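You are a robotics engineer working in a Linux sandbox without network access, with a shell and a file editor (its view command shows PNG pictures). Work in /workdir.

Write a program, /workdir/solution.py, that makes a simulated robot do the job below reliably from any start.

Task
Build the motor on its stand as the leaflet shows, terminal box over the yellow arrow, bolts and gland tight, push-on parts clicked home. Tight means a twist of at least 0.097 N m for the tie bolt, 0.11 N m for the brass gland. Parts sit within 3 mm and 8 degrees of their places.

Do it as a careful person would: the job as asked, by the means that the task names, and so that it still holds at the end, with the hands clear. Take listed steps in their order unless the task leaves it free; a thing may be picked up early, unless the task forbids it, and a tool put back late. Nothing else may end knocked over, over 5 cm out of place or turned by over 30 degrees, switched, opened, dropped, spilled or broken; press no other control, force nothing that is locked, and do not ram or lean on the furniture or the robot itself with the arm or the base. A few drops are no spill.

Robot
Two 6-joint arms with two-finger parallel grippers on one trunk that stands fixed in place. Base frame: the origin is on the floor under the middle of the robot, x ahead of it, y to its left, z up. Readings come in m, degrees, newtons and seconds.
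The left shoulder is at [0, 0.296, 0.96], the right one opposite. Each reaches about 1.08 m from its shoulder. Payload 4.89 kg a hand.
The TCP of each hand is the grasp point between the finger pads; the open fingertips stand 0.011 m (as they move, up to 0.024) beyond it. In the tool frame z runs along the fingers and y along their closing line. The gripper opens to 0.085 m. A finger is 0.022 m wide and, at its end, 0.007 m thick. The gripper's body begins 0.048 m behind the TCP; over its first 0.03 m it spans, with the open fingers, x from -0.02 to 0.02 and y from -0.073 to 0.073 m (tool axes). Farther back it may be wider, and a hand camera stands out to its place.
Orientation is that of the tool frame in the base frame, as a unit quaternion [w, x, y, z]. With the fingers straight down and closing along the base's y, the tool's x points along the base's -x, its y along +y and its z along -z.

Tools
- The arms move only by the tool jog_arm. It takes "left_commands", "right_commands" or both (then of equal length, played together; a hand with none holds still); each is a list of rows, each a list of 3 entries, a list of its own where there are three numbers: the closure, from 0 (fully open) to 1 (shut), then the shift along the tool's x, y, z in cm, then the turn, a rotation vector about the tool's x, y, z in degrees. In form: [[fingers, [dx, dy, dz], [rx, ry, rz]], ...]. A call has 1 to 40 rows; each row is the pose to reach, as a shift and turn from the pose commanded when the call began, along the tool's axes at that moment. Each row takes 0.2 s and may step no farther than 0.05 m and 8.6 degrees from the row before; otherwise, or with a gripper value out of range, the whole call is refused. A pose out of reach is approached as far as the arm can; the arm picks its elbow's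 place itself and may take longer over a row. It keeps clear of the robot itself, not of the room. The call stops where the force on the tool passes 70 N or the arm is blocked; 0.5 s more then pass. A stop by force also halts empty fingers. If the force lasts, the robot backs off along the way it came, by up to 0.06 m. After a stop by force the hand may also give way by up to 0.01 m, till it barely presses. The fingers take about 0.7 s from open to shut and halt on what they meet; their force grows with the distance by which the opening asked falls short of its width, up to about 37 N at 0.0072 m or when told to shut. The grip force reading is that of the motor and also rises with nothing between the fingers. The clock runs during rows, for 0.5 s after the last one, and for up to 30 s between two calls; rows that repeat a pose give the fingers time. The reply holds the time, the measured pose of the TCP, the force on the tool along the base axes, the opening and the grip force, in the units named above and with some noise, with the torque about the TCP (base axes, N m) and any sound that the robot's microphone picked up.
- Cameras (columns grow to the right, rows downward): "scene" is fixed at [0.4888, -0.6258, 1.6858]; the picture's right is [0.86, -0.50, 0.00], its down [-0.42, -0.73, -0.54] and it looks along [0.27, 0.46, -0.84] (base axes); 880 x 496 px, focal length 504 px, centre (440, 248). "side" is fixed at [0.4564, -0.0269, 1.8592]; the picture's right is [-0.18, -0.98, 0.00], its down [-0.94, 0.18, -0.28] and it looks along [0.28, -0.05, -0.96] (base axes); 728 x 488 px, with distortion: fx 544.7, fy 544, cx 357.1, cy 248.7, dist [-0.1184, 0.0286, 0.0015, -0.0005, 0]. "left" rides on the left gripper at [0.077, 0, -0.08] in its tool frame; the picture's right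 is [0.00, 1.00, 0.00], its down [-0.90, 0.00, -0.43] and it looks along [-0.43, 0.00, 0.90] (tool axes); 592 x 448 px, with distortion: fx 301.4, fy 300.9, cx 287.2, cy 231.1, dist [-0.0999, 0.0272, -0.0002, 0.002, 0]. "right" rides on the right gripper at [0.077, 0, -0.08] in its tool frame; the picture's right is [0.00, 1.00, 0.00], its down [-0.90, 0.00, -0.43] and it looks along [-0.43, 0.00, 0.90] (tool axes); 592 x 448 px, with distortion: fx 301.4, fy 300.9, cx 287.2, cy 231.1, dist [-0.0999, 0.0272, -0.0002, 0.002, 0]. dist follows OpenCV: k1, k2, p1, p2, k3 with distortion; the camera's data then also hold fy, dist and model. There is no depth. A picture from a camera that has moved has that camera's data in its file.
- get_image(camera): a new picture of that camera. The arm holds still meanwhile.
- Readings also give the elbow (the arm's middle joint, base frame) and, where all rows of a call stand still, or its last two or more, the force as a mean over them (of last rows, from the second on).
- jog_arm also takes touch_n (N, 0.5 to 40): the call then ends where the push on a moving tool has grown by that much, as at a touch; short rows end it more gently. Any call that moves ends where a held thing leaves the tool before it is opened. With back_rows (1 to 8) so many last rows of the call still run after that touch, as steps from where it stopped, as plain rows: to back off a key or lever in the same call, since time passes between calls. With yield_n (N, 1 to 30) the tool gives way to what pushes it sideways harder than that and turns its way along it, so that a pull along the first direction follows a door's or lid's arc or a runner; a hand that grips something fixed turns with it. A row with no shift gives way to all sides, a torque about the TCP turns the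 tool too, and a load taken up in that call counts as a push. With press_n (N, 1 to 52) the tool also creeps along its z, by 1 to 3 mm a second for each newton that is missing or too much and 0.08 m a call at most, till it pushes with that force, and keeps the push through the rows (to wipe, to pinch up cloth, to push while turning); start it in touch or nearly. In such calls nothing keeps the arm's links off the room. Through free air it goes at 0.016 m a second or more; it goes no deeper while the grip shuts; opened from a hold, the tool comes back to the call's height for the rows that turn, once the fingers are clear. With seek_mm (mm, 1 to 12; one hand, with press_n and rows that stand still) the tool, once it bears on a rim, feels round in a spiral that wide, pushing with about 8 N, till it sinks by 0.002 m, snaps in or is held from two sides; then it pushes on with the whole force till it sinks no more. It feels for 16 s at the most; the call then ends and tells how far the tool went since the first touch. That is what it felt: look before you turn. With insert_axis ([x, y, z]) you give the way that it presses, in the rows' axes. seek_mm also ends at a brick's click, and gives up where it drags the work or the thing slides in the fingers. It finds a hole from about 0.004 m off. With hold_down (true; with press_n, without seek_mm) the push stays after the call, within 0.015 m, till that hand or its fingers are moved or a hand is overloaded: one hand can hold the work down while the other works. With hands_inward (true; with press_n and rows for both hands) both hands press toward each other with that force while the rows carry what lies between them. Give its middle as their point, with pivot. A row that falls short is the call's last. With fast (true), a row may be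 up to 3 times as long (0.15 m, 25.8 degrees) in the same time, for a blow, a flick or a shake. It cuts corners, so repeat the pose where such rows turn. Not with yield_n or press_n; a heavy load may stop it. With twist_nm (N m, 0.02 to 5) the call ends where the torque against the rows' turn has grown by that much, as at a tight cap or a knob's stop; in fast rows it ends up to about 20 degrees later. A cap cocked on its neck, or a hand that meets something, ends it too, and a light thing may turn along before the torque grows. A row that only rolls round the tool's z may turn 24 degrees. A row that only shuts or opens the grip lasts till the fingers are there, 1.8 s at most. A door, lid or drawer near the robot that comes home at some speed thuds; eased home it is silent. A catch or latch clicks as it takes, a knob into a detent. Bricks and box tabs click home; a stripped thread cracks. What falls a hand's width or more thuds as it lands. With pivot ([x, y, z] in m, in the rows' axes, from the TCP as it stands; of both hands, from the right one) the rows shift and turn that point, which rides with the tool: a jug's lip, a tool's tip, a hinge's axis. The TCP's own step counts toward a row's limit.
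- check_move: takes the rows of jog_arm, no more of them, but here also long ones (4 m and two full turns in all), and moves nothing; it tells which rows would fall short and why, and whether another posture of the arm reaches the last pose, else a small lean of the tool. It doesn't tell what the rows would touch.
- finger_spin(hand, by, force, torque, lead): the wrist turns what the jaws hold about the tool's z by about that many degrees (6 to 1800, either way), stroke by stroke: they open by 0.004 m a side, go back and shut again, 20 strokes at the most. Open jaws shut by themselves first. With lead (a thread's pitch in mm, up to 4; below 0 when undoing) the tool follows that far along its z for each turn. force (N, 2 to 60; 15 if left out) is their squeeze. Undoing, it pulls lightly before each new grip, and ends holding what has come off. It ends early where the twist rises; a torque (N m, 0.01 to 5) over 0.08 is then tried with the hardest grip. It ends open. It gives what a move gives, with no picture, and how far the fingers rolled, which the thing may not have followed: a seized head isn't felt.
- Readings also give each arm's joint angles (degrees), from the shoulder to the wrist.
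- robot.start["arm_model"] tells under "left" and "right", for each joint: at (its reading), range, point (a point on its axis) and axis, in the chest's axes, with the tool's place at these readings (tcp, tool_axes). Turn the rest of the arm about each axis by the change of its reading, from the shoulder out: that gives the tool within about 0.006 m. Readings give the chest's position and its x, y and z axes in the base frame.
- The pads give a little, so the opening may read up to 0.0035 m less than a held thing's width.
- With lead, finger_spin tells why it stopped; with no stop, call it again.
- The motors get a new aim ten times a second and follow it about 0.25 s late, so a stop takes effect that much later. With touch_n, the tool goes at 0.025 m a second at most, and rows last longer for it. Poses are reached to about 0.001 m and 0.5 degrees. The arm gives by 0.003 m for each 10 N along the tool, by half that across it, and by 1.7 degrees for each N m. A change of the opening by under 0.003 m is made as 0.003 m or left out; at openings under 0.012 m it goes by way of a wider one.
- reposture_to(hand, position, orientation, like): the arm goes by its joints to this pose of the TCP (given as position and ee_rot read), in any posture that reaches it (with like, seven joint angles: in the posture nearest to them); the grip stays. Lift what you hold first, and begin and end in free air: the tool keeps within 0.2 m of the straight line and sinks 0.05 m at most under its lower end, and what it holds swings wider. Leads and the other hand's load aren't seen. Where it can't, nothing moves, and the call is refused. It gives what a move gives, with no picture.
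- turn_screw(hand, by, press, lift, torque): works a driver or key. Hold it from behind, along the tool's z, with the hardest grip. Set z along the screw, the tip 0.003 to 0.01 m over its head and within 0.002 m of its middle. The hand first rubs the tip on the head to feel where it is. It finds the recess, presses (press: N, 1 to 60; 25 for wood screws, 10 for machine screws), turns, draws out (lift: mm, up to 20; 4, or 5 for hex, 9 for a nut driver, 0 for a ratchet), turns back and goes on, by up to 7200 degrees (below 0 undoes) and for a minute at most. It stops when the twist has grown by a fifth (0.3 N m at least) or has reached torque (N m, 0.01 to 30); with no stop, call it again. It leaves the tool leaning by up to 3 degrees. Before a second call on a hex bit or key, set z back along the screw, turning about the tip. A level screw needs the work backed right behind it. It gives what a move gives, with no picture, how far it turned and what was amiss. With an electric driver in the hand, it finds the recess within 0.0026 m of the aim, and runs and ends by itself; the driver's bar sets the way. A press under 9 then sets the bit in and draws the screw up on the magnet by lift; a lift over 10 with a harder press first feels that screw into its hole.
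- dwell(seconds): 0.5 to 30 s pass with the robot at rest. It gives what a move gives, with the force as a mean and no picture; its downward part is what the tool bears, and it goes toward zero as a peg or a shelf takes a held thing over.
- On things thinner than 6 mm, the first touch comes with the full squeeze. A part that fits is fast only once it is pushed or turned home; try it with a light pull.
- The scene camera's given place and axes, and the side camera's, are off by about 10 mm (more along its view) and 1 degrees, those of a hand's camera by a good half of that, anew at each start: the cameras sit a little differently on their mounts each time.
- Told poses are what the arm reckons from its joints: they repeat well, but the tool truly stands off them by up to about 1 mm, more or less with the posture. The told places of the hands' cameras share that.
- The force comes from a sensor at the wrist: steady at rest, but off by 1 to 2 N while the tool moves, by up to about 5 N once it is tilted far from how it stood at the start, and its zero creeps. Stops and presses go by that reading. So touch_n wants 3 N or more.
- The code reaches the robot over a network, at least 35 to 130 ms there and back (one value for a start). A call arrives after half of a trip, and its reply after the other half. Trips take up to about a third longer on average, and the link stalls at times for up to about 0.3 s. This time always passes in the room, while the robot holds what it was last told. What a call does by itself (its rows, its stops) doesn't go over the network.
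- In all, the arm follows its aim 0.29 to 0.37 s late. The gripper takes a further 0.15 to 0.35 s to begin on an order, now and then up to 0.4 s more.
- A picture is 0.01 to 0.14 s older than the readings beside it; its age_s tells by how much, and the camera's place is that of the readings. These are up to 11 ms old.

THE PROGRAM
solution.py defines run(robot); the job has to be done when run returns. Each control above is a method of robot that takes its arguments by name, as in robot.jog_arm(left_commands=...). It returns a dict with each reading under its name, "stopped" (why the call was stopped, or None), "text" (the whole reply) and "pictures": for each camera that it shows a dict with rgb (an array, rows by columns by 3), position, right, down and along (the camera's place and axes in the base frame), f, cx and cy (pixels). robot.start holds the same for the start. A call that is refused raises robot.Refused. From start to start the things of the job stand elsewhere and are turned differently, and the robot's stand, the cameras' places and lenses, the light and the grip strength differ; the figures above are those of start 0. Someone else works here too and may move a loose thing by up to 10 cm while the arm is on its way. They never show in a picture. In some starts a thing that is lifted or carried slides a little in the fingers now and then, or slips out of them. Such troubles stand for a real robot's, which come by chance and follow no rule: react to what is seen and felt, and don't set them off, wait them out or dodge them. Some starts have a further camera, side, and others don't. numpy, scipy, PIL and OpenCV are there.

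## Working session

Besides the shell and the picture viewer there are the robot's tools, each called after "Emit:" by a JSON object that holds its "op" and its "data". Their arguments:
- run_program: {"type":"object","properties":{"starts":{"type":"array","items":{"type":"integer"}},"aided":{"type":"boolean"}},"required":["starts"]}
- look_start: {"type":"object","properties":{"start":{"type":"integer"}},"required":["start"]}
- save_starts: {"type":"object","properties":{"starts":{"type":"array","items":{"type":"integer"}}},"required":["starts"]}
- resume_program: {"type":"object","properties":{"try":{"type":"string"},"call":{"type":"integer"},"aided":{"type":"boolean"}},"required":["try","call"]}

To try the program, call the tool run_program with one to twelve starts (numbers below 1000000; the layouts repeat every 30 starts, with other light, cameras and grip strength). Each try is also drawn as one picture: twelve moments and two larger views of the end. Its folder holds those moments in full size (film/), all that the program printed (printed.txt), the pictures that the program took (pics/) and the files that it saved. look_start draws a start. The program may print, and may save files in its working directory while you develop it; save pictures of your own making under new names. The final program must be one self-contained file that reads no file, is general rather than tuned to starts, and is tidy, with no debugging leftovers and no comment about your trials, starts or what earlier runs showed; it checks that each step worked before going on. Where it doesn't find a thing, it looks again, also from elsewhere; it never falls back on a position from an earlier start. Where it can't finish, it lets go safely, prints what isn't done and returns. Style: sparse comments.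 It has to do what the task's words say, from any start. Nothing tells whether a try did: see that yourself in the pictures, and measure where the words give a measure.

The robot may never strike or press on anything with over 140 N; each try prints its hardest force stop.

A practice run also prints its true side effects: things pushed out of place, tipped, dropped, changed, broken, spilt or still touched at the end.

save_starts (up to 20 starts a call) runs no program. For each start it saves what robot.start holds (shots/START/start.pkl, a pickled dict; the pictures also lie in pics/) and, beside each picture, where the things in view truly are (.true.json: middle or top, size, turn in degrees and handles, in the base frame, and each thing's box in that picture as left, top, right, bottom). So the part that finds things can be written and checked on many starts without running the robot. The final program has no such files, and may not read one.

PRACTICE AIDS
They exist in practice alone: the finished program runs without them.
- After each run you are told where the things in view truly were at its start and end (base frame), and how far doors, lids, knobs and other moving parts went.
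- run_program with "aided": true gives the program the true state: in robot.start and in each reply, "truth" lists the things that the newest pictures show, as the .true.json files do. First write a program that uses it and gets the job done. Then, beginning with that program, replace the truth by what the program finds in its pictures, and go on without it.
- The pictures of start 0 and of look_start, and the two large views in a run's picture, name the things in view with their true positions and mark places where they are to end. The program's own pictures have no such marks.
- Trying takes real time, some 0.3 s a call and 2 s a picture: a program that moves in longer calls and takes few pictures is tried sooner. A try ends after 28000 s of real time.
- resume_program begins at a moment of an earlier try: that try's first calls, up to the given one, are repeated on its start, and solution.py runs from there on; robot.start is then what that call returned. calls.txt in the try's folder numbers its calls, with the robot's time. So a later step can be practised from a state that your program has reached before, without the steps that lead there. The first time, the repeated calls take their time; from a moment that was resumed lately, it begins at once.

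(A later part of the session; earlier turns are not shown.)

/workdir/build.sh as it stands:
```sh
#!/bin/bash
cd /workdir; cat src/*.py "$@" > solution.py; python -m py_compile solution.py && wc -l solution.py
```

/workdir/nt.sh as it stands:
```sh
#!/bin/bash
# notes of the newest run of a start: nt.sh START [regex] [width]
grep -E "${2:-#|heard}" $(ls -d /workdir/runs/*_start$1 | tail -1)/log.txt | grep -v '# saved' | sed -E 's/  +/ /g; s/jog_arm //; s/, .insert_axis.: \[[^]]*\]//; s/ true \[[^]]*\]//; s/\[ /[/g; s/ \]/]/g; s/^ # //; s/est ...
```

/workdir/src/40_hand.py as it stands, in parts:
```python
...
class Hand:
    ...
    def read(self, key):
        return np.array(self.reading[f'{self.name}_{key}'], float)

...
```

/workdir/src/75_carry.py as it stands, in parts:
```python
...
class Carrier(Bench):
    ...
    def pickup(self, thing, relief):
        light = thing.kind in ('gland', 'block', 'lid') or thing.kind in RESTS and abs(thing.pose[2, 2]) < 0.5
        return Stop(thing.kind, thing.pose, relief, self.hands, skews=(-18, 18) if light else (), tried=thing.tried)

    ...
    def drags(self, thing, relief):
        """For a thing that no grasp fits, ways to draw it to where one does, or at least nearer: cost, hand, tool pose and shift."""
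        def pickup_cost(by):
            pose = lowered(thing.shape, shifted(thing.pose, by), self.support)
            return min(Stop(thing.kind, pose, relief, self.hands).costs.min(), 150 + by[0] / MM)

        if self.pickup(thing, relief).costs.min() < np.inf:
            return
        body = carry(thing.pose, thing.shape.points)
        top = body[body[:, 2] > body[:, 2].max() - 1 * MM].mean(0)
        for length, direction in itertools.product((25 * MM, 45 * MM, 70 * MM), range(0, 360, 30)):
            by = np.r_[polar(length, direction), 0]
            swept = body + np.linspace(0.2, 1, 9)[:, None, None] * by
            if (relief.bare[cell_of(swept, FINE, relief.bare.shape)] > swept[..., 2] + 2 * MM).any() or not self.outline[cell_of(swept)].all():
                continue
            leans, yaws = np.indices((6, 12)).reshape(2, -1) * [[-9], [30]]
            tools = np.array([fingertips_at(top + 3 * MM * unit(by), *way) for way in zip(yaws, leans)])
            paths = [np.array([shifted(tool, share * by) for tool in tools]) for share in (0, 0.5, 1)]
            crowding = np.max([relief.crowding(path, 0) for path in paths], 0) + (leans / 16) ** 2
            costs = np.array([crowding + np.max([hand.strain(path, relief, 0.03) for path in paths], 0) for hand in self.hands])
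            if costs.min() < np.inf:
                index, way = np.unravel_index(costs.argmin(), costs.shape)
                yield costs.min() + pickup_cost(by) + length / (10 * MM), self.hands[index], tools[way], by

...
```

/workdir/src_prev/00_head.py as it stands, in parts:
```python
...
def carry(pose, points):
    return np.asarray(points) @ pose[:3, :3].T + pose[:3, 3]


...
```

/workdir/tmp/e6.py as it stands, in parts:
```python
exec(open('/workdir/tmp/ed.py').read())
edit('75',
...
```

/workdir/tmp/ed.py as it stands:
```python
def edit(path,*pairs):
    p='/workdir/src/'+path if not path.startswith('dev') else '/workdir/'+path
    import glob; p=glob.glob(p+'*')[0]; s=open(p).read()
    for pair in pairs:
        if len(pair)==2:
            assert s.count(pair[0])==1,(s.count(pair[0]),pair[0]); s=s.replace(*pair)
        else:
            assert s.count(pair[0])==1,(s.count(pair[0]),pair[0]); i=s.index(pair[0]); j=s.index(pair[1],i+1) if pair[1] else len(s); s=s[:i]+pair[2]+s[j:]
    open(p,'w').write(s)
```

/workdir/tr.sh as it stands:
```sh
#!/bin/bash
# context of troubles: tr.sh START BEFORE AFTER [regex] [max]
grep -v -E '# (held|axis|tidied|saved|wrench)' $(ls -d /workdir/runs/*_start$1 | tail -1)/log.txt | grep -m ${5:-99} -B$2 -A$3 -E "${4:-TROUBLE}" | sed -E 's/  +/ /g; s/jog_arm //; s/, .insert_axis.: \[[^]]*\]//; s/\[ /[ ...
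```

```bash
cd /workdir; python - <<'E'
exec(open('/workdir/tmp/ed.py').read())
edit('75',("""        if self.pickup(thing, relief).costs.min() < np.inf:
            return
        body = carry(thing.pose, thing.shape.points)
""","""        body = carry(thing.pose, thing.shape.points)
        tall = np.ptp(body[:, 2]) > 1.2 * np.ptp(body[:, :2], axis=0).max()
        if tall or self.pickup(thing, relief).costs.min() < np.inf:
            return
"""))
E
./build.sh dev/log.py
```

```text
2078 solution.py
```

Emit:
{"op": "run_program", "data": {"starts": [1000,1004,1006,1010,1012,1015,1016,1017,1018]}}

```text
start 1000: the program ran to its end; ended at 2409 s after 847 calls; force stops 0; side effects: none; picture: runs/033_start1000/film.png
truly, at the start (base frame, m): motor flange middle [0.669, 0.178, 0.735], turned -97.0 degrees; stator frame middle [0.954, 0.302, 0.765], turned -25.0 degrees; rear shield middle [0.744, 0.397, 0.738], turned -25.0 degrees; small rotor middle [0.749, -0.081, 0.757], turned 132.0 degrees; sealed bearing middle [0.685, 0.04, 0.752], turned -90.0 degrees; sealed bearing middle [0.685, -0.02, 0.752], turned -90.0 degrees; preload washer middle [0.685, -0.08, 0.749], turned -90.0 degrees; shaft seal middle [0.685, -0.135, 0.751], turned -90.0 degrees; motor capacitor middle [0.626, -0.174, 0.753], turned -50.0 degrees; terminal block middle [0.749, 0.036, 0.752], turned 93.0 degrees; tie bolt middle [0.87, -0.04, 0.784], turned -90.0 degrees; tie bolt middle [0.87, -0.088, 0.784], turned -90.0 degrees; tie bolt middle [0.87, -0.136, 0.784], turned -90.0 degrees; tie bolt middle [0.87, -0.184, 0.784], turned -90.0 degrees; brass gland middle [0.673, -0.281, 0.735], turned 118.0 degrees; terminal box lid middle [0.974, 0.07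, 0.736], turned -74.0 degrees
truly, at the end (base frame, m): motor flange middle [0.82, 0.2, 0.77], turned -90.0 degrees; stator frame middle [0.798, 0.219, 0.808], turned -90.0 degrees; rear shield middle [0.82, 0.2, 0.856], turned 0.0 degrees; small rotor middle [0.82, 0.2, 0.825], turned 100.0 degrees; sealed bearing middle [0.82, 0.2, 0.778], turned -76.0 degrees; sealed bearing middle [0.82, 0.2, 0.853], turned -60.0 degrees; preload washer middle [0.82, 0.2, 0.86], turned -59.0 degrees; shaft seal middle [0.82, 0.2, 0.873], turned -58.0 degrees; motor capacitor middle [0.82, 0.274, 0.804], turned -109.0 degrees; terminal block middle [0.739, 0.201, 0.811], turned 90.0 degrees; tie bolt middle [0.855, 0.164, 0.819], turned -136.0 degrees; tie bolt middle [0.785, 0.235, 0.819], turned -123.0 degrees; tie bolt middle [0.856, 0.235, 0.819], turned 166.0 degrees; tie bolt middle [0.784, 0.165, 0.819], turned -126.0 degrees; brass gland middle [0.738, 0.159, 0.828], turned 122.0 degrees; terminal box lid middle [0.739, 0.201, 0.823], turned -90.0 degrees
The motor is built.

start 1004: the program ran to its end; ended at 3393 s after 1435 calls; force stops 0; side effects: none; picture: runs/033_start1004/film.png
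truly, at the start (base frame, m): motor flange middle [0.788, 0.313, 0.735], turned -92.0 degrees; stator frame middle [0.993, 0.344, 0.765], turned 174.0 degrees; rear shield middle [0.759, 0.497, 0.738], turned 151.0 degrees; small rotor middle [0.769, -0.031, 0.757], turned -167.0 degrees; sealed bearing middle [0.706, -0.012, 0.752], turned -85.0 degrees; sealed bearing middle [0.711, -0.072, 0.752], turned -85.0 degrees; preload washer middle [0.716, -0.132, 0.749], turned -85.0 degrees; shaft seal middle [0.72, -0.187, 0.751], turned -85.0 degrees; motor capacitor middle [1.008, 0.001, 0.753], turned -31.0 degrees; terminal block middle [1.054, 0.069, 0.742], turned 146.0 degrees; tie bolt middle [0.897, -0.076, 0.784], turned -85.0 degrees; tie bolt middle [0.901, -0.124, 0.784], turned -85.0 degrees; tie bolt middle [0.905, -0.172, 0.784], turned -85.0 degrees; tie bolt middle [0.909, -0.22, 0.784], turned -85.0 degrees; brass gland middle [0.81, -0.184, 0.745], turned -116.0 degrees; terminal box lid middle [0.719, 0.103, 0.736], turned -69.0 degrees
truly, at the end (base frame, m): motor flange middle [0.87, 0.15, 0.77], turned -90.0 degrees; stator frame middle [0.848, 0.169, 0.808], turned -90.0 degrees; rear shield middle [0.87, 0.15, 0.856], turned 89.0 degrees; small rotor middle [0.87, 0.15, 0.825], turned -180.0 degrees; sealed bearing middle [0.87, 0.15, 0.778], turned -76.0 degrees; sealed bearing middle [0.87, 0.15, 0.853], turned -69.0 degrees; preload washer middle [0.87, 0.149, 0.86], turned -68.0 degrees; shaft seal middle [0.871, 0.15, 0.873], turned 4.0 degrees; motor capacitor middle [0.871, 0.224, 0.804], turned -106.0 degrees; terminal block middle [0.789, 0.15, 0.811], turned 89.0 degrees; tie bolt middle [0.905, 0.114, 0.819], turned -134.0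 degrees; tie bolt middle [0.835, 0.185, 0.819], turned -122.0 degrees; tie bolt middle [0.906, 0.185, 0.819], turned 113.0 degrees; tie bolt middle [0.834, 0.115, 0.819], turned -67.0 degrees; brass gland middle [0.789, 0.108, 0.828], turned 150.0 degrees; terminal box lid middle [0.789, 0.15, 0.823], turned -91.0 degrees
Trouble: the gland sits badly in the fingers.
Trouble: the seal sits badly in the fingers.
Trouble: the seal is not in its place.
The motor is built.

start 1006: the program ran to its end; ended at 2745 s after 930 calls; force stops 0; side effects: none; picture: runs/033_start1006/film.png
truly, at the start (base frame, m): motor flange middle [0.714, 0.311, 0.735], turned -79.0 degrees; stator frame middle [0.935, 0.304, 0.765], turned 6.0 degrees; rear shield middle [0.72, 0.489, 0.738], turned -140.0 degrees; small rotor middle [0.701, 0.123, 0.813], turned -158.0 degrees; sealed bearing middle [0.653, -0.094, 0.752], turned -90.0 degrees; sealed bearing middle [0.654, -0.154, 0.752], turned -90.0 degrees; preload washer middle [0.654, -0.214, 0.749], turned -90.0 degrees; shaft seal middle [0.655, -0.269, 0.751], turned -90.0 degrees; motor capacitor middle [1.022, 0.048, 0.753], turned -59.0 degrees; terminal block middle [0.8, -0.07, 0.752], turned 177.0 degrees; tie bolt middle [0.839, -0.173, 0.784], turned -90.0 degrees; tie bolt middle [0.839, -0.221, 0.784], turned -90.0 degrees; tie bolt middle [0.84, -0.269, 0.784], turned -90.0 degrees; tie bolt middle [0.84, -0.317, 0.784], turned -90.0 degrees; brass gland middle [0.785, -0.279, 0.745], turned 56.0 degrees; terminal box lid middle [0.881, -0.089, 0.742], turned -179.0 degrees
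truly, at the end (base frame, m): motor flange middle [0.82, 0.1, 0.77], turned -91.0 degrees; stator frame middle [0.798, 0.119, 0.808], turned -91.0 degrees; rear shield middle [0.82, 0.1, 0.856], turned 179.0 degrees; small rotor middle [0.82, 0.1, 0.825], turned -160.0 degrees; sealed bearing middle [0.82, 0.1, 0.778], turned -77.0 degrees; sealed bearing middle [0.82, 0.1, 0.853], turned -38.0 degrees; preload washer middle [0.82, 0.1, 0.86], turned -59.0 degrees; shaft seal middle [0.82, 0.1, 0.873], turned -46.0 degrees; motor capacitor middle [0.821, 0.174, 0.804], turned -75.0 degrees; terminal block middle [0.739, 0.101, 0.811], turned -91.0 degrees; tie bolt middle [0.855, 0.064, 0.819], turned -76.0 degrees; tie bolt middle [0.785, 0.135, 0.819], turned -126.0 degrees; tie bolt middle [0.856, 0.135, 0.819], turned -136.0 degrees; tie bolt middle [0.784, 0.065, 0.819], turned -76.0 degrees; brass gland middle [0.739, 0.059, 0.828], turned 163.0 degrees; terminal box lid middle [0.739, 0.101, 0.823], turned -91.0 degrees
Trouble: the fingers did not close on the block.
Trouble: the gland slipped out of the fingers.
The motor is built.

start 1010: the program ran to its end; ended at 2768 s after 858 calls; force stops 0; side effects: none; picture: runs/033_start1010/film.png
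truly, at the start (base frame, m): motor flange middle [0.698, 0.207, 0.735], turned 166.0 degrees; stator frame middle [0.87, 0.307, 0.765], turned 95.0 degrees; rear shield middle [0.691, 0.425, 0.738], turned -133.0 degrees; small rotor middle [0.944, -0.059, 0.813], turned 33.0 degrees; sealed bearing middle [0.665, -0.107, 0.752], turned -88.0 degrees; sealed bearing middle [0.667, -0.167, 0.752], turned -88.0 degrees; preload washer middle [0.67, -0.226, 0.749], turned -88.0 degrees; shaft seal middle [0.672, -0.281, 0.751], turned -88.0 degrees; motor capacitor middle [0.682, -0.45, 0.753], turned 111.0 degrees; terminal block middle [0.941, -0.373, 0.742], turned 9.0 degrees; tie bolt middle [0.853, -0.179, 0.784], turned -88.0 degrees; tie bolt middle [0.855, -0.227, 0.784], turned -88.0 degrees; tie bolt middle [0.857, -0.275, 0.784], turned -88.0 degrees; tie bolt middle [0.859, -0.323, 0.784], turned -88.0 degrees; brass gland middle [0.756, -0.233, 0.745], turned 29.0 degrees; terminal box lid middle [1.015, -0.157, 0.736], turned 116.0 degrees
truly, at the end (base frame, m): motor flange middle [0.82, 0.05, 0.77], turned 180.0 degrees; stator frame middle [0.798, 0.068, 0.808], turned -90.0 degrees; rear shield middle [0.82, 0.049, 0.856], turned 180.0 degrees; small rotor middle [0.82, 0.049, 0.825], turned 47.0 degrees; sealed bearing middle [0.82, 0.049, 0.778], turned -73.0 degrees; sealed bearing middle [0.82, 0.049, 0.853], turned -73.0 degrees; preload washer middle [0.82, 0.049, 0.86], turned -61.0 degrees; shaft seal middle [0.82, 0.049, 0.873], turned -78.0 degrees; motor capacitor middle [0.82, 0.124, 0.804], turned 101.0 degrees; terminal block middle [0.739, 0.049, 0.811], turned 90.0 degrees; tie bolt middle [0.855, 0.014, 0.819], turned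 -167.0 degrees; tie bolt middle [0.785, 0.085, 0.819], turned 177.0 degrees; tie bolt middle [0.855, 0.085, 0.819], turned -72.0 degrees; tie bolt middle [0.784, 0.014, 0.819], turned 178.0 degrees; brass gland middle [0.739, 0.008, 0.828], turned 93.0 degrees; terminal box lid middle [0.739, 0.05, 0.823], turned 90.0 degrees
Trouble: the fourth bolt slipped out of the fingers.
Trouble: the capacitor slipped out of the fingers.
The motor is built.

start 1012: the program ran to its end; ended at 2563 s after 865 calls; force stops 0; side effects: none; picture: runs/033_start1012/film.png
truly, at the start (base frame, m): motor flange middle [0.721, 0.395, 0.735], turned 168.0 degrees; stator frame middle [0.958, 0.339, 0.765], turned -20.0 degrees; rear shield middle [0.717, 0.645, 0.738], turned -109.0 degrees; small rotor middle [0.683, 0.117, 0.747], turned -143.0 degrees; sealed bearing middle [0.684, 0.039, 0.752], turned -91.0 degrees; sealed bearing middle [0.685, -0.02, 0.752], turned -90.0 degrees; preload washer middle [0.685, -0.08, 0.749], turned -90.0 degrees; shaft seal middle [0.685, -0.135, 0.751], turned -90.0 degrees; motor capacitor middle [0.818, -0.098, 0.763], turned -118.0 degrees; terminal block middle [0.618, -0.141, 0.742], turned -112.0 degrees; tie bolt middle [0.87, -0.04, 0.784], turned -90.0 degrees; tie bolt middle [0.87, -0.088, 0.784], turned -90.0 degrees; tie bolt middle [0.87, -0.136, 0.784], turned -90.0 degrees; tie bolt middle [0.87, -0.184, 0.784], turned -90.0 degrees; brass gland middle [0.614, -0.254, 0.735], turned -150.0 degrees; terminal box lid middle [0.734, 0.248, 0.743], turned 154.0 degrees
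truly, at the end (base frame, m): motor flange middle [0.82, 0.2, 0.77], turned 180.0 degrees; stator frame middle [0.798, 0.218, 0.808], turned -90.0 degrees; rear shield middle [0.82, 0.199, 0.856], turned 179.0 degrees; small rotor middle [0.82, 0.199, 0.825], turned -59.0 degrees; sealed bearing middle [0.82, 0.2, 0.778], turned -74.0 degrees; sealed bearing middle [0.82, 0.199, 0.853], turned -54.0 degrees; preload washer middle [0.82, 0.199, 0.86], turned -76.0 degrees; shaft seal middle [0.821, 0.199, 0.873], turned -58.0 degrees; motor capacitor middle [0.82, 0.273, 0.804], turned -179.0 degrees; terminal block middle [0.739, 0.2, 0.811], turned -90.0 degrees; tie bolt middle [0.855, 0.164, 0.819], turned -134.0 degrees; tie bolt middle [0.785, 0.235, 0.819], turned -116.0 degrees; tie bolt middle [0.856, 0.235, 0.819], turned 168.0 degrees; tie bolt middle [0.784, 0.164, 0.819], turned -128.0 degrees; brass gland middle [0.739, 0.158, 0.828], turned 150.0 degrees; terminal box lid middle [0.739, 0.2, 0.823], turned 89.0 degrees
Trouble: the gland sits badly in the fingers.
The motor is built.

start 1015: the program ran to its end; ended at 3169 s after 1126 calls; force stops 0; side effects: fm lid on the floor; picture: runs/033_start1015/film.png
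truly, at the start (base frame, m): motor flange middle [0.682, 0.308, 0.735], turned -93.0 degrees; stator frame middle [0.878, 0.306, 0.765], turned 36.0 degrees; rear shield middle [0.711, 0.507, 0.738], turned 77.0 degrees; small rotor middle [0.655, 0.063, 0.813], turned 92.0 degrees; sealed bearing middle [0.683, -0.074, 0.752], turned -91.0 degrees; sealed bearing middle [0.682, -0.134, 0.752], turned -91.0 degrees; preload washer middle [0.681, -0.194, 0.749], turned -91.0 degrees; shaft seal middle [0.679, -0.249, 0.751], turned -91.0 degrees; motor capacitor middle [0.757, 0.06, 0.763], turned -77.0 degrees; terminal block middle [0.705, 0.004, 0.742], turned -171.0 degrees; tie bolt middle [0.866, -0.158, 0.784], turned -91.0 degrees; tie bolt middle [0.865, -0.206, 0.784], turned -91.0 degrees; tie bolt middle [0.864, -0.254, 0.784], turned -91.0 degrees; tie bolt middle [0.863, -0.302, 0.784], turned -91.0 degrees; brass gland middle [0.626, -0.134, 0.735], turned 108.0 degrees; terminal box lid middle [0.706, 0.145, 0.736], turned 176.0 degrees
truly, at the end (base frame, m): motor flange middle [0.82, 0.1, 0.77], turned -90.0 degrees; stator frame middle [0.798, 0.118, 0.808], turned -90.0 degrees; rear shield middle [0.82, 0.099, 0.856], turned -1.0 degrees; small rotor middle [0.82, 0.1, 0.825], turned 89.0 degrees; sealed bearing middle [0.82, 0.1, 0.778], turned -75.0 degrees; sealed bearing middle [0.82, 0.099, 0.853], turned -14.0 degrees; preload washer middle [0.82, 0.099, 0.86], turned -70.0 degrees; shaft seal middle [0.679, -0.249, 0.751], turned -91.0 degrees; motor capacitor middle [0.821, 0.174, 0.804], turned -138.0 degrees; terminal block middle [0.739, 0.099, 0.811], turned -90.0 degrees; tie bolt middle [0.855, 0.064, 0.819], turned -72.0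 degrees; tie bolt middle [0.785, 0.135, 0.819], turned -162.0 degrees; tie bolt middle [0.855, 0.135, 0.819], turned -131.0 degrees; tie bolt middle [0.785, 0.064, 0.819], turned -66.0 degrees; brass gland middle [0.739, 0.058, 0.828], turned 150.0 degrees; terminal box lid middle [0.266, 0.528, 0.011], turned 104.0 degrees
Trouble: the second bearing slipped out of the fingers.
Trouble: the lid slipped out of the fingers.
Trouble: the lid is not to be found.
Trouble: the lid is not to be found.
Trouble: the lid is not to be found.
Trouble: the lid is not to be found.
Trouble: the lid is not to be found.
Trouble: the lid is not to be found.
Trouble: the lid is not to be found.
Stopped, as the lid is not to be found. Not done: lid, seal, fan, collar, cowl.

start 1016: the program ran to its end; ended at 3695 s after 1750 calls; force stops 0; side effects: none; picture: runs/033_start1016/film.png
truly, at the start (base frame, m): motor flange middle [0.744, 0.273, 0.735], turned 13.0 degrees; stator frame middle [1.018, 0.239, 0.765], turned -5.0 degrees; rear shield middle [0.708, 0.458, 0.738], turned 81.0 degrees; small rotor middle [0.972, -0.304, 0.813], turned 7.0 degrees; sealed bearing middle [0.735, -0.11, 0.752], turned -90.0 degrees; sealed bearing middle [0.735, -0.17, 0.752], turned -90.0 degrees; preload washer middle [0.735, -0.23, 0.749], turned -90.0 degrees; shaft seal middle [0.735, -0.285, 0.751], turned -90.0 degrees; motor capacitor middle [0.9, 0.187, 0.753], turned -69.0 degrees; terminal block middle [0.743, -0.356, 0.752], turned 108.0 degrees; tie bolt middle [0.92, -0.19, 0.784], turned -90.0 degrees; tie bolt middle [0.92, -0.238, 0.784], turned -90.0 degrees; tie bolt middle [0.92, -0.286, 0.784], turned -90.0 degrees; tie bolt middle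 [0.92, -0.334, 0.784], turned -90.0 degrees; brass gland middle [0.677, -0.277, 0.735], turned -113.0 degrees; terminal box lid middle [0.803, -0.309, 0.746], turned -50.0 degrees
truly, at the end (base frame, m): motor flange middle [0.87, 0.05, 0.77], turned 0.0 degrees; stator frame middle [0.848, 0.069, 0.808], turned -91.0 degrees; rear shield middle [0.87, 0.05, 0.856], turned -1.0 degrees; small rotor middle [0.87, 0.05, 0.825], turned 35.0 degrees; sealed bearing middle [0.87, 0.05, 0.778], turned -76.0 degrees; sealed bearing middle [0.87, 0.05, 0.853], turned -68.0 degrees; preload washer middle [0.87, 0.05, 0.86], turned -49.0 degrees; shaft seal middle [0.87, 0.049, 0.873], turned -91.0 degrees; motor capacitor middle [0.87, 0.124, 0.804], turned -129.0 degrees; terminal block middle [0.789, 0.05, 0.811], turned 89.0 degrees; tie bolt middle [0.905, 0.014, 0.819], turned -125.0 degrees; tie bolt middle [0.835, 0.085, 0.819], turned -57.0 degrees; tie bolt middle [0.906, 0.085, 0.819], turned -72.0 degrees; tie bolt middle [0.834, 0.014, 0.819], turned -128.0 degrees; brass gland middle [0.789, 0.009, 0.828], turned 150.0 degrees; terminal box lid middle [0.789, 0.051, 0.823], turned -91.0 degrees
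Trouble: the fingers did not close on the block.
The motor is built.

start 1017: the program ran to its end; ended at 2558 s after 884 calls; force stops 0; side effects: none; picture: runs/033_start1017/film.png
truly, at the start (base frame, m): motor flange middle [0.653, 0.28, 0.735], turned 136.0 degrees; stator frame middle [0.959, 0.37, 0.765], turned 68.0 degrees; rear shield middle [0.767, 0.594, 0.738], turned -113.0 degrees; small rotor middle [0.604, 0.029, 0.813], turned -77.0 degrees; sealed bearing middle [0.66, 0.042, 0.752], turned -89.0 degrees; sealed bearing middle [0.662, -0.018, 0.752], turned -89.0 degrees; preload washer middle [0.663, -0.078, 0.749], turned -89.0 degrees; shaft seal middle [0.664, -0.133, 0.751], turned -89.0 degrees; motor capacitor middle [0.941, 0.183, 0.753], turned 122.0 degrees; terminal block middle [0.957, -0.058, 0.742], turned -122.0 degrees; tie bolt middle [0.847, -0.034, 0.784], turned -89.0 degrees; tie bolt middle [0.848, -0.082, 0.784], turned -89.0 degrees; tie bolt middle [0.849, -0.13, 0.784], turned -89.0 degrees; tie bolt middle [0.851, -0.178, 0.784], turned -89.0 degrees; brass gland middle [0.715, 0.096, 0.735], turned -179.0 degrees; terminal box lid middle [0.835, 0.08, 0.746], turned -23.0 degrees
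truly, at the end (base frame, m): motor flange middle [0.82, 0.2, 0.77], turned 90.0 degrees; stator frame middle [0.798, 0.219, 0.808], turned -90.0 degrees; rear shield middle [0.82, 0.199, 0.856], turned 179.0 degrees; small rotor middle [0.82, 0.199, 0.825], turned -49.0 degrees; sealed bearing middle [0.82, 0.2, 0.778], turned 2.0 degrees; sealed bearing middle [0.82, 0.199, 0.853], turned 157.0 degrees; preload washer middle [0.82, 0.199, 0.86], turned -55.0 degrees; shaft seal middle [0.821, 0.199, 0.873], turned -46.0 degrees; motor capacitor middle [0.821, 0.274, 0.804], turned 77.0 degrees; terminal block middle [0.739, 0.2, 0.811], turned -91.0 degrees; tie bolt middle [0.855, 0.164, 0.819], turned -136.0 degrees; tie bolt middle [0.785, 0.235, 0.819], turned -125.0 degrees; tie bolt middle [0.856, 0.235, 0.819], turned -76.0 degrees; tie bolt middle [0.784, 0.165, 0.819], turned -133.0 degrees; brass gland middle [0.739, 0.158, 0.828], turned 89.0 degrees; terminal box lid middle [0.739, 0.2, 0.823], turned -91.0 degrees
Trouble: the bearing slipped out of the fingers.
Trouble: the fingers did not close on the bearing.
Trouble: the second bearing slipped out of the fingers.
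Trouble: the gland slipped out of the fingers.
The motor is built.

start 1018: the program ran to its end; ended at 2578 s after 824 calls; force stops 0; side effects: none; picture: runs/033_start1018/film.png
truly, at the start (base frame, m): motor flange middle [0.709, 0.254, 0.735], turned 8.0 degrees; stator frame middle [0.89, 0.267, 0.765], turned -165.0 degrees; rear shield middle [0.703, 0.447, 0.738], turned -129.0 degrees; small rotor middle [0.962, -0.371, 0.813], turned 142.0 degrees; sealed bearing middle [0.682, -0.09, 0.752], turned -90.0 degrees; sealed bearing middle [0.681, -0.15, 0.752], turned -90.0 degrees; preload washer middle [0.681, -0.21, 0.749], turned -90.0 degrees; shaft seal middle [0.681, -0.265, 0.751], turned -90.0 degrees; motor capacitor middle [0.701, 0.059, 0.753], turned 76.0 degrees; terminal block middle [0.977, -0.202, 0.742], turned -47.0 degrees; tie bolt middle [0.866, -0.171, 0.784], turned -90.0 degrees; tie bolt middle [0.866, -0.219, 0.784], turned -90.0 degrees; tie bolt middle [0.866, -0.267, 0.784], turned -90.0 degrees; tie bolt middle [0.865, -0.315, 0.784], turned -90.0 degrees; brass gland middle [0.679, -0.373, 0.735], turned 151.0 degrees; terminal box lid middle [0.952, 0.057, 0.736], turned 20.0 degrees
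truly, at the end (base frame, m): motor flange middle [0.82, 0.05, 0.77], turned 0.0 degrees; stator frame middle [0.798, 0.069, 0.808], turned -90.0 degrees; rear shield middle [0.82, 0.05, 0.856], turned 179.0 degrees; small rotor middle [0.82, 0.05, 0.825], turned 172.0 degrees; sealed bearing middle [0.82, 0.05, 0.778], turned -75.0 degrees; sealed bearing middle [0.82, 0.05, 0.853], turned -68.0 degrees; preload washer middle [0.82, 0.05, 0.86], turned -64.0 degrees; shaft seal middle [0.821, 0.05, 0.873], turned -73.0 degrees; motor capacitor middle [0.82, 0.124, 0.804], turned 1.0 degrees; terminal block middle [0.739, 0.05, 0.811], turned -91.0 degrees; tie bolt middle [0.855, 0.014, 0.819], turned 173.0 degrees; tie bolt middle [0.785, 0.085, 0.819], turned -179.0 degrees; tie bolt middle [0.856, 0.085, 0.819], turned 176.0 degrees; tie bolt middle [0.784, 0.015, 0.819], turned -65.0 degrees; brass gland middle [0.739, 0.008, 0.828], turned 143.0 degrees; terminal box lid middle [0.739, 0.05, 0.823], turned 89.0 degrees
Trouble: the stator slipped out of the fingers.
Trouble: the fan slipped out of the fingers.
The motor is built.
```

```bash
cd /workdir; ./tr.sh 1015 25 6 'TROUBLE the lid slipped'; echo; ./nt.sh 1015 '# (plan|confirm|grip|search) lid' | head -30
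```

```text
667 2104s l 9 p [739.6 59. 887.1] F [0.9 1. -0.2] o 0.0 g 26 
668 2107s l 9 p [739.2 59.7 888.2] F [1.2 0.5 -0.4] o 0.0 g 25 
669 2109s l 9 p [740. 59.1 888.5] F [0.7 0.6 -0.5] o 0.0 g 26 
670 2114s l 22 {'touch_n': 5} p [739.6 58.7 866.9] F [0.7 0.7 0.8] o 0.0 g 26 row 19: touch 
screwed True 85.86 no truth
671 2115s l 6 p [739.4 58.8 891.2] F [0.9 0.8 -1.1] o 0.0 g 26 
DONE 14
plan lid left 16.81 lean 0 width 44 8.0 4.0 direct [740.1 99.2 822.]
672 2120s l 4 p [739.2 58.7 902.4] F [1. 0.9 -1.1] o 0.0 g 26 
673 2123s l 12 p [650.2 135.8 873.2] F [0.9 0.5 -0.3] o 59.5 g 0 
674 image left 125
675 2125s l 6 p [649.2 212.5 828.4] F [1.1 0.4 -0.5] o 59.5 g 0 
676 image left 126
confirm lid 1.37 pics 125,126 no truth
plan lid left 16.8 lean 0 width 44 8.0 4.0 direct [740.1 99.2 822.]
677 2130s l 5 p [646.6 200. 795.6] F [1. 0.6 -0.2] o 59.5 g 0 
678 2133s l 9 p [648.3 200.3 794.3] F [0.9 0.9 -0.4] o 59.5 g 0 
679 2136s l 13 {'touch_n': 7} p [646.4 199.7 764.7] F [0.8 0.9 -0.4] o 59.5 g 0 
680 2138s l 1 p [646.4 199.7 765.] F [0.7 1.1 -0.4] o 43.9 g 32 
681 2139s l 2 p [646.4 199.7 765.] F [0.8 1. -0.2] o 43.9 g 32 
682 2141s l 6 p [646.7 199.8 789.6] F [1.1 0.5 -1.2] o 43.9 g 32 
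683 image left 127
grip lid 1.23 turned 0.18 [-0.1 -0.5 -0.9] pics 127 no truth
684 2143s l 4 p [646.8 199.8 796.1] F [0.8 1.2 -1.] o 43.9 g 32 
685 2146s l 16 p [765.2 128.3 946.5] F [0.7 0.9 -0.7] o 19.2 g 2 row 11: the held thing left the tool; the commanded pose is now the measured one heard: thud
TROUBLE the lid slipped out of the fingers 
686 2150s l 17 p [730.7 137.4 964.4] F [1. 0.9 -0.6] o 85.2 g 0 heard: thud
687 image left 128
688 2154s l 19 p [752.7 130.3 967.4] F [0.9 0.7 -0.9] o 85.2 g 0 
689 2156s l 2 p [753.2 129.7 967.3] F [0.5 0.7 -0.3] o 85.2 g 0 
690 image left 129
691 2161s l 21 p [727.8 116.6 964.2] F [0.8 1. -0.8] o 85.2 g 0 

search lid 1.2 pics 10,11,12 no truth
plan lid left 8.01 lean 0 width 36 8.0 8.0 direct [648. 200. 725.]
confirm lid 1.31 pics 17,18 no truth
plan lid left 8.3 lean 3 width 36 8.0 8.0 direct [648. 200. 725.]
grip lid 1.08 turned 0.71 [0.3 -0.1 -1.6] pics 19 no truth
grip lid 1.22 turned 2.21 [-0.2 -0. -0.4] pics 20 no truth
plan lid left 16.81 lean 0 width 44 8.0 4.0 direct [740.1 99.2 822.]
confirm lid 1.37 pics 125,126 no truth
plan lid left 16.8 lean 0 width 44 8.0 4.0 direct [740.1 99.2 822.]
grip lid 1.23 turned 0.18 [-0.1 -0.5 -0.9] pics 127 no truth
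search lid 0 pics 128,129,130 NONE
search lid 0 pics 128,129,130 NONE
search lid 0 pics 140,141,142 NONE
search lid 0 pics 140,141,142 NONE
search lid 0 pics 152,153,154 NONE
search lid 0 pics 152,153,154 NONE
search lid 0 pics 155,156,157 NONE
search lid 0 pics 155,156,157 NONE
search lid 0 pics 167,168,169 NONE
search lid 0 pics 167,168,169 NONE
search lid 0.5 pics 179,180,181 no truth
search lid 0 pics 179,180,181 NONE
search lid 0.45 pics 182,183,184 no truth
search lid 0 pics 182,183,184 NONE
search lid 0.47 pics 194,195,196 no truth
search lid 0 pics 194,195,196 NONE
search lid 0.48 pics 206,207,208 no truth
search lid 0 pics 206,207,208 NONE
search lid 0 pics 209,210,211 NONE
search lid 0 pics 209,210,211 NONE
```

View /workdir/runs/033_start1015/film.png

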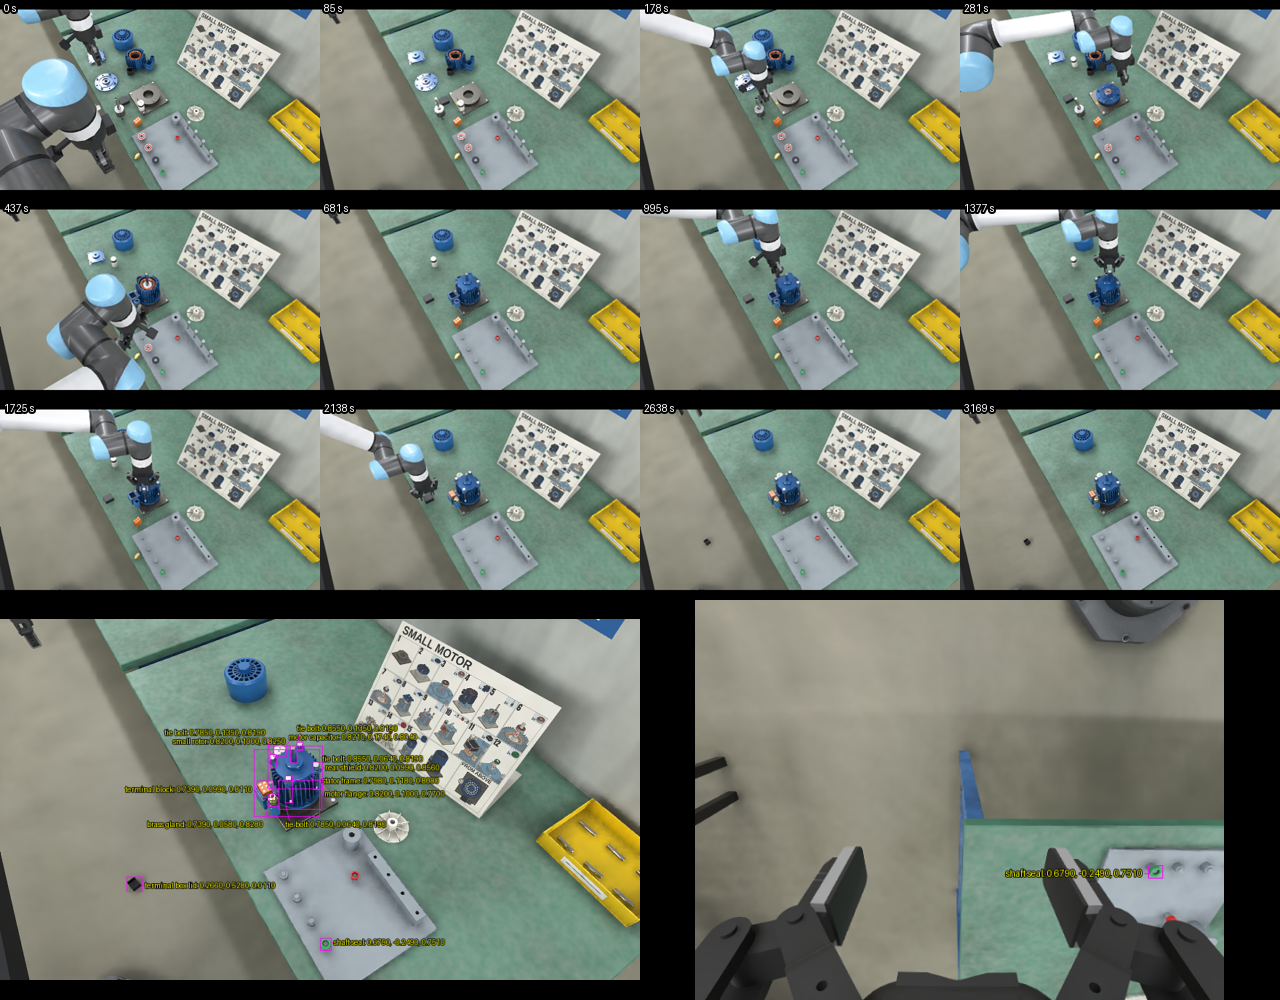

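```bash
cd /workdir; for s in 1004 1006 1012; do echo "=== $s"; ./tr.sh $s 9 1; done
```

```text
=== 1004
plan gland left 23.78 lean 38 width 23 8.0 8.0 direct [790.1 109.5 817.]
1112 2641s l 5 p [796.5 -178.2 794.] F [0.2 -0.3 -0.2] o 38.7 g 0 
1113 2644s l 9 p [795.2 -178.2 792.7] F [0.6 -0.8 -1.2] o 38.7 g 0 
1114 2647s l 13 {'touch_n': 7} p [796. -178.3 763.2] F [1. -0.4 -0.6] o 38.7 g 0 
1115 2648s l 1 p [796. -178.3 763.3] F [1.2 -0.6 -0.3] o 22.7 g 37 
1116 2650s l 2 p [796. -178.3 763.3] F [1.5 -0.9 -0.4] o 22.7 g 37 
1117 2651s l 6 p [796.2 -178.2 788.1] F [0.6 -0.1 -2.] o 22.7 g 37 
1118 image left 134
grip gland 0.93 turned 176.48 [-27.4 13.3 -1.3] pics 134 no truth
TROUBLE the gland sits badly in the fingers 
1119 2656s l 16 p [693.9 264.2 795.5] F [0.8 -0.6 -1.] o 22.7 g 37 
--
plan seal left 5.64 lean 16 width 22 8.0 8.0 direct [870.4 150.1 871.]
1225 2966s l 6 p [716.2 -183. 801.3] F [-0.1 0. -0.2] o 38.4 g 0 
1226 2968s l 9 p [715.9 -183.5 800.2] F [0.3 0. 0.7] o 38.4 g 0 
1227 2972s l 13 {'touch_n': 7} p [716.8 -183.6 770.7] F [0.6 -0.6 0.] o 38.4 g 0 
1228 2973s l 1 p [716.8 -183.6 770.7] F [0.3 -0.7 0.5] o 22.0 g 36 
1229 2974s l 2 p [716.8 -183.6 770.7] F [0.5 -0.5 0.2] o 22.0 g 37 
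1230 2976s l 6 p [716.6 -183.3 795.9] F [-0.8 0. -0.7] o 22.0 g 37 
1231 image left 151
grip seal 0.86 turned 17.41 [0.8 -1.2 -1.4] pics 151 no truth
TROUBLE the seal sits badly in the fingers 
1232 2979s l 10 p [695.2 77.6 791.] F [0.3 -0.7 0.3] o 22.0 g 37 
--
1269 3049s l 19 p [843.1 141.1 957.2] F [0.3 -0.1 1.] o 37.6 g 0 
1270 image left 159
1271 3054s l 19 p [884.9 143. 961.] F [0.5 -0.2 1.3] o 37.6 g 0 
1272 3055s l 2 p [885.6 144. 960.5] F [0. 0.1 0.7] o 37.6 g 0 
1273 image left 160
1274 3059s l 19 p [854. 166.2 960.8] F [0. -0.5 1.4] o 37.6 g 0 
1275 3060s l 2 p [853.9 165.7 962.1] F [0.3 -0.3 0.4] o 37.6 g 0 
1276 image left 161
seated seal 1.1 [-0.6 -1.5 39.6] pics 159,160,161 no truth
TROUBLE the seal is not in its place 
1277 3066s l 21 p [833.6 144.2 951.3] F [0.9 -0.1 0.2] o 37.6 g 0 
=== 1006
plan block left 24.3 lean 22 width 32 8.0 8.0 direct [656. -4. 725.]
58 168s l 11 p [800.8 -59.4 796.7] F [0. 0.8 1.5] o 48.4 g 0 
59 170s l 9 p [800.7 -58.1 796.3] F [0.3 0.4 0.9] o 48.4 g 0 
60 174s l 14 {'touch_n': 7} p [800.6 -58.7 765.6] F [0.1 0.9 1.] o 48.4 g 0 
61 175s l 1 p [800.8 -58.9 766.] F [0.1 0.5 0.8] o 0.0 g 34 
62 176s l 2 p [800.8 -58.9 765.9] F [0.1 0.5 1.1] o 0.0 g 34 
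63 178s l 1 p [800.8 -58.9 765.9] F [0.4 0.6 0.9] o 48.4 g 0 
64 179s l 2 p [800.8 -58.9 765.9] F [0.3 0.6 1.2] o 48.4 g 0 
65 181s l 7 p [801.1 -59. 806.1] F [0.3 1.2 0.5] o 48.4 g 0 
TROUBLE the fingers did not close on the block 
plan flange left 0.01 lean 0 width 42 8.0 8.0 direct [820.3 98.8 760.]
--
626 2020s r 5 p [793.1 -426.2 783.1] F [-0.5 -0.6 1.2] o 39.1 g 0 
627 2022s r 9 p [792.3 -426.6 783.2] F [-0.2 0.4 1.5] o 39.1 g 0 
628 2026s r 14 {'touch_n': 7} p [793. -425.9 752.8] F [-0.1 0. 1.4] o 39.1 g 0 
629 2027s r 1 p [793. -425.9 752.9] F [-0.5 -0.4 1.6] o 22.9 g 42 
630 2028s r 2 p [793. -425.9 752.9] F [-0.3 -0.2 1.7] o 22.9 g 42 
631 2030s r 6 p [792.9 -425.8 777.8] F [-1.4 -0.5 0.6] o 22.9 g 42 
632 image right 125
grip gland 0.94 turned 0.11 [0.4 -0.4 0.2] pics 125 no truth
633 2033s r 19 p [783.2 -232.9 815.7] F [-0.1 0. -0.1] o 0.0 g 30 row 9: the held thing left the tool; the commanded pose is now the measured one 
TROUBLE the gland slipped out of the fingers 
634 2038s r 20 p [742.4 -223.3 968.4] F [-0.1 0.4 0.] o 85.3 g 0 
=== 1012
608 1924s l 2 p [605.7 -240.9 753.4] F [0.8 -0.9 -0.3] o 22.6 g 34 
609 1926s l 6 p [605.9 -240.7 778.2] F [0.6 -0.8 -1.5] o 22.6 g 34 
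610 image left 115
grip gland 0.99 turned 0.4 [-0.1 -0. -0.2] pics 115 no truth
611 1931s l 19 p [695.2 83.4 881.1] F [0.2 0.5 2.] o 22.6 g 34 
612 image left 116
613 1934s l 9 p [731.5 142.7 872.] F [0.1 0.4 2.3] o 22.6 g 34 
614 image left 117
grip gland 0.86 turned 176.76 [0.6 0.3 29.6] pics 117 no truth
TROUBLE the gland sits badly in the fingers 
615 1936s l 4 p [731.4 142.7 889.5] F [0.4 1.1 1.6] o 22.6 g 34 
```

```bash
cd /workdir; for s in 1010 1016 1017 1018; do echo "=== $s"; ./tr.sh $s 5 0; done; ./tr.sh 1015 5 0 TROUBLE 1
```

```text
=== 1010
446 1476s r 9 p [857.8 -323.6 876.] F [-0.2 1. -0.3] o 28.7 g 0 
447 1479s r 13 {'touch_n': 7} p [857.2 -323.5 845.9] F [0.2 0.7 -0.3] o 28.7 g 0 
448 1481s r 1 p [857.2 -323.5 845.9] F [0.1 0.7 -0.3] o 13.3 g 35 
449 1482s r 2 p [857.2 -323.5 845.9] F [0.1 0.6 -0.4] o 13.3 g 35 
450 1484s r 9 p [857. -323.5 902.] F [-0.3 1.1 -0.6] o 0.0 g 29 row 7: the held thing left the tool; the commanded pose is now the measured one 
TROUBLE the fourth bolt slipped out of the fingers 
--
519 1846s r 9 p [681.5 -448.6 817.8] F [-0.4 0.8 0.1] o 46.1 g 0 
520 1850s r 14 {'touch_n': 7} p [682.2 -449.9 787.4] F [-0.5 0.8 0.3] o 46.1 g 0 
521 1851s r 1 p [682.2 -449.9 787.6] F [-0.4 0.9 0.8] o 29.6 g 34 
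522 1852s r 2 p [682.2 -449.9 787.6] F [-0.2 0.7 0.5] o 29.6 g 35 
523 1854s r 6 p [682. -449.9 812.7] F [-0.3 1.1 -0.4] o 0.0 g 25 row 6: the held thing left the tool; the commanded pose is now the measured one 
TROUBLE the capacitor slipped out of the fingers 
=== 1016
1455 2950s r 1 p [743.9 -356.7 785.2] F [1. -0.2 0.] o 0.0 g 32 
1456 2951s r 2 p [743.9 -356.7 785.2] F [1.2 -0.2 -0.1] o 0.0 g 31 
1457 2953s r 1 p [743.9 -356.7 785.2] F [1. -0.1 0.] o 48.0 g 0 
1458 2954s r 2 p [743.9 -356.7 785.2] F [1. -0.3 -0.1] o 48.0 g 0 
1459 2956s r 7 p [744. -356.9 825.] F [1. -0.4 -0.6] o 48.0 g 0 
TROUBLE the fingers did not close on the block 
=== 1017
69 177s l 6 p [660.7 40.9 801.2] F [0.6 0.1 -0.7] o 32.0 g 41 
70 image left 23
grip bearing 1.15 turned 0.47 [0.3 -0.1 -0.5] pics 23 no truth
71 179s l 4 p [659.9 41.2 865.7] F [-0.2 0. -1.1] o 32.0 g 40 
72 180s l 11 p [719.9 81.8 845.] F [-0.4 -0.6 0.6] o 0.0 g 33 row 4: the held thing left the tool; the commanded pose is now the measured one heard: thud
TROUBLE the bearing slipped out of the fingers 
--
89 225s l 1 p [690.8 47.6 768.1] F [-0.7 0.9 -0.4] o 0.0 g 30 
90 226s l 2 p [690.8 47.6 768.1] F [-0.5 0.8 0.] o 0.0 g 30 
91 228s l 1 p [690.8 47.6 768.1] F [-0.7 0.8 -0.1] o 47.6 g 0 
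92 229s l 2 p [690.8 47.6 768.1] F [-0.5 0.8 0.] o 47.6 g 0 
93 231s l 7 p [690.8 47.6 808.3] F [-1.1 0.5 -0.1] o 47.6 g 0 
TROUBLE the fingers did not close on the bearing 
--
206 488s l 2 p [661.6 -18.8 771.9] F [-0.4 0.9 -0.3] o 32.0 g 41 
207 490s l 6 p [661.8 -18.6 796.5] F [0.2 0.1 -1.4] o 32.0 g 40 
208 image left 59
grip second bearing 1.16 turned 0.22 [0.3 -0.1 -0.5] pics 59 no truth
209 492s l 13 p [826.4 137.9 934.9] F [0.1 0.1 -0.8] o 0.0 g 30 row 9: the held thing left the tool; the commanded pose is now the measured one heard: thud
TROUBLE the second bearing slipped out of the fingers 
--
629 1942s l 6 p [715.2 95.4 781.5] F [0.8 0.9 -2.7] o 21.2 g 41 
630 image left 128
grip gland 0.96 turned 1.64 [0.4 0.7 0.1] pics 128 no truth
631 1945s l 4 p [715.2 95.4 817.3] F [1.1 0.7 -2.5] o 21.2 g 41 
632 1947s l 16 p [688.5 199.9 866.7] F [0.3 0.7 -1.9] o 0.0 g 31 row 8: the held thing left the tool; the commanded pose is now the measured one heard: thud
TROUBLE the gland slipped out of the fingers 
=== 1018
108 273s l 2 p [868.2 276.1 799.9] F [-0.4 2.9 0.8] o 33.6 g 31 
109 275s l 6 p [868.4 276. 823.8] F [-0.1 0.5 -13.] o 33.6 g 31 
110 image left 33
grip stator 0.88 turned 0.3 [0. -0.4 1.3] pics 33 no truth
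111 277s l 14 p [840.6 225.7 844.4] F [0.3 0.8 -0.6] o 0.0 g 25 row 5: the held thing left the tool; the commanded pose is now the measured one 
TROUBLE the stator slipped out of the fingers 
--
701 2299s r 9 p [767.6 -344.9 805.3] F [1. -0.7 0.9] o 40.3 g 0 
702 2303s r 13 {'touch_n': 7} p [767.1 -345.3 776.1] F [1.1 -0.6 0.8] o 40.3 g 0 
703 2305s r 1 p [767.1 -345.4 776.3] F [1.1 -1.1 1.4] o 23.9 g 31 
704 2306s r 2 p [767.1 -345.4 776.3] F [1. -0.8 1.3] o 23.9 g 31 
705 2308s r 6 p [767.2 -345.3 800.8] F [1. -0.8 0.3] o 0.0 g 21 row 6: the held thing left the tool; the commanded pose is now the measured one 
TROUBLE the fan slipped out of the fingers 
179 408s l 9 p [680.9 -134. 801.2] F [0.8 0.3 0.8] o 48.0 g 0 
180 411s l 13 {'touch_n': 7} p [681. -134.4 772.1] F [0.4 0.1 0.6] o 48.0 g 0 
181 413s l 1 p [681. -134.5 772.2] F [0.3 0.1 0.7] o 32.0 g 32 
182 414s l 2 p [681. -134.5 772.2] F [0.4 0.1 0.8] o 32.0 g 32 
183 416s l 6 p [681.1 -134.2 796.8] F [0.6 0.1 0.1] o 0.0 g 25 row 6: the held thing left the tool; the commanded pose is now the measured one 
TROUBLE the second bearing slipped out of the fingers 
```

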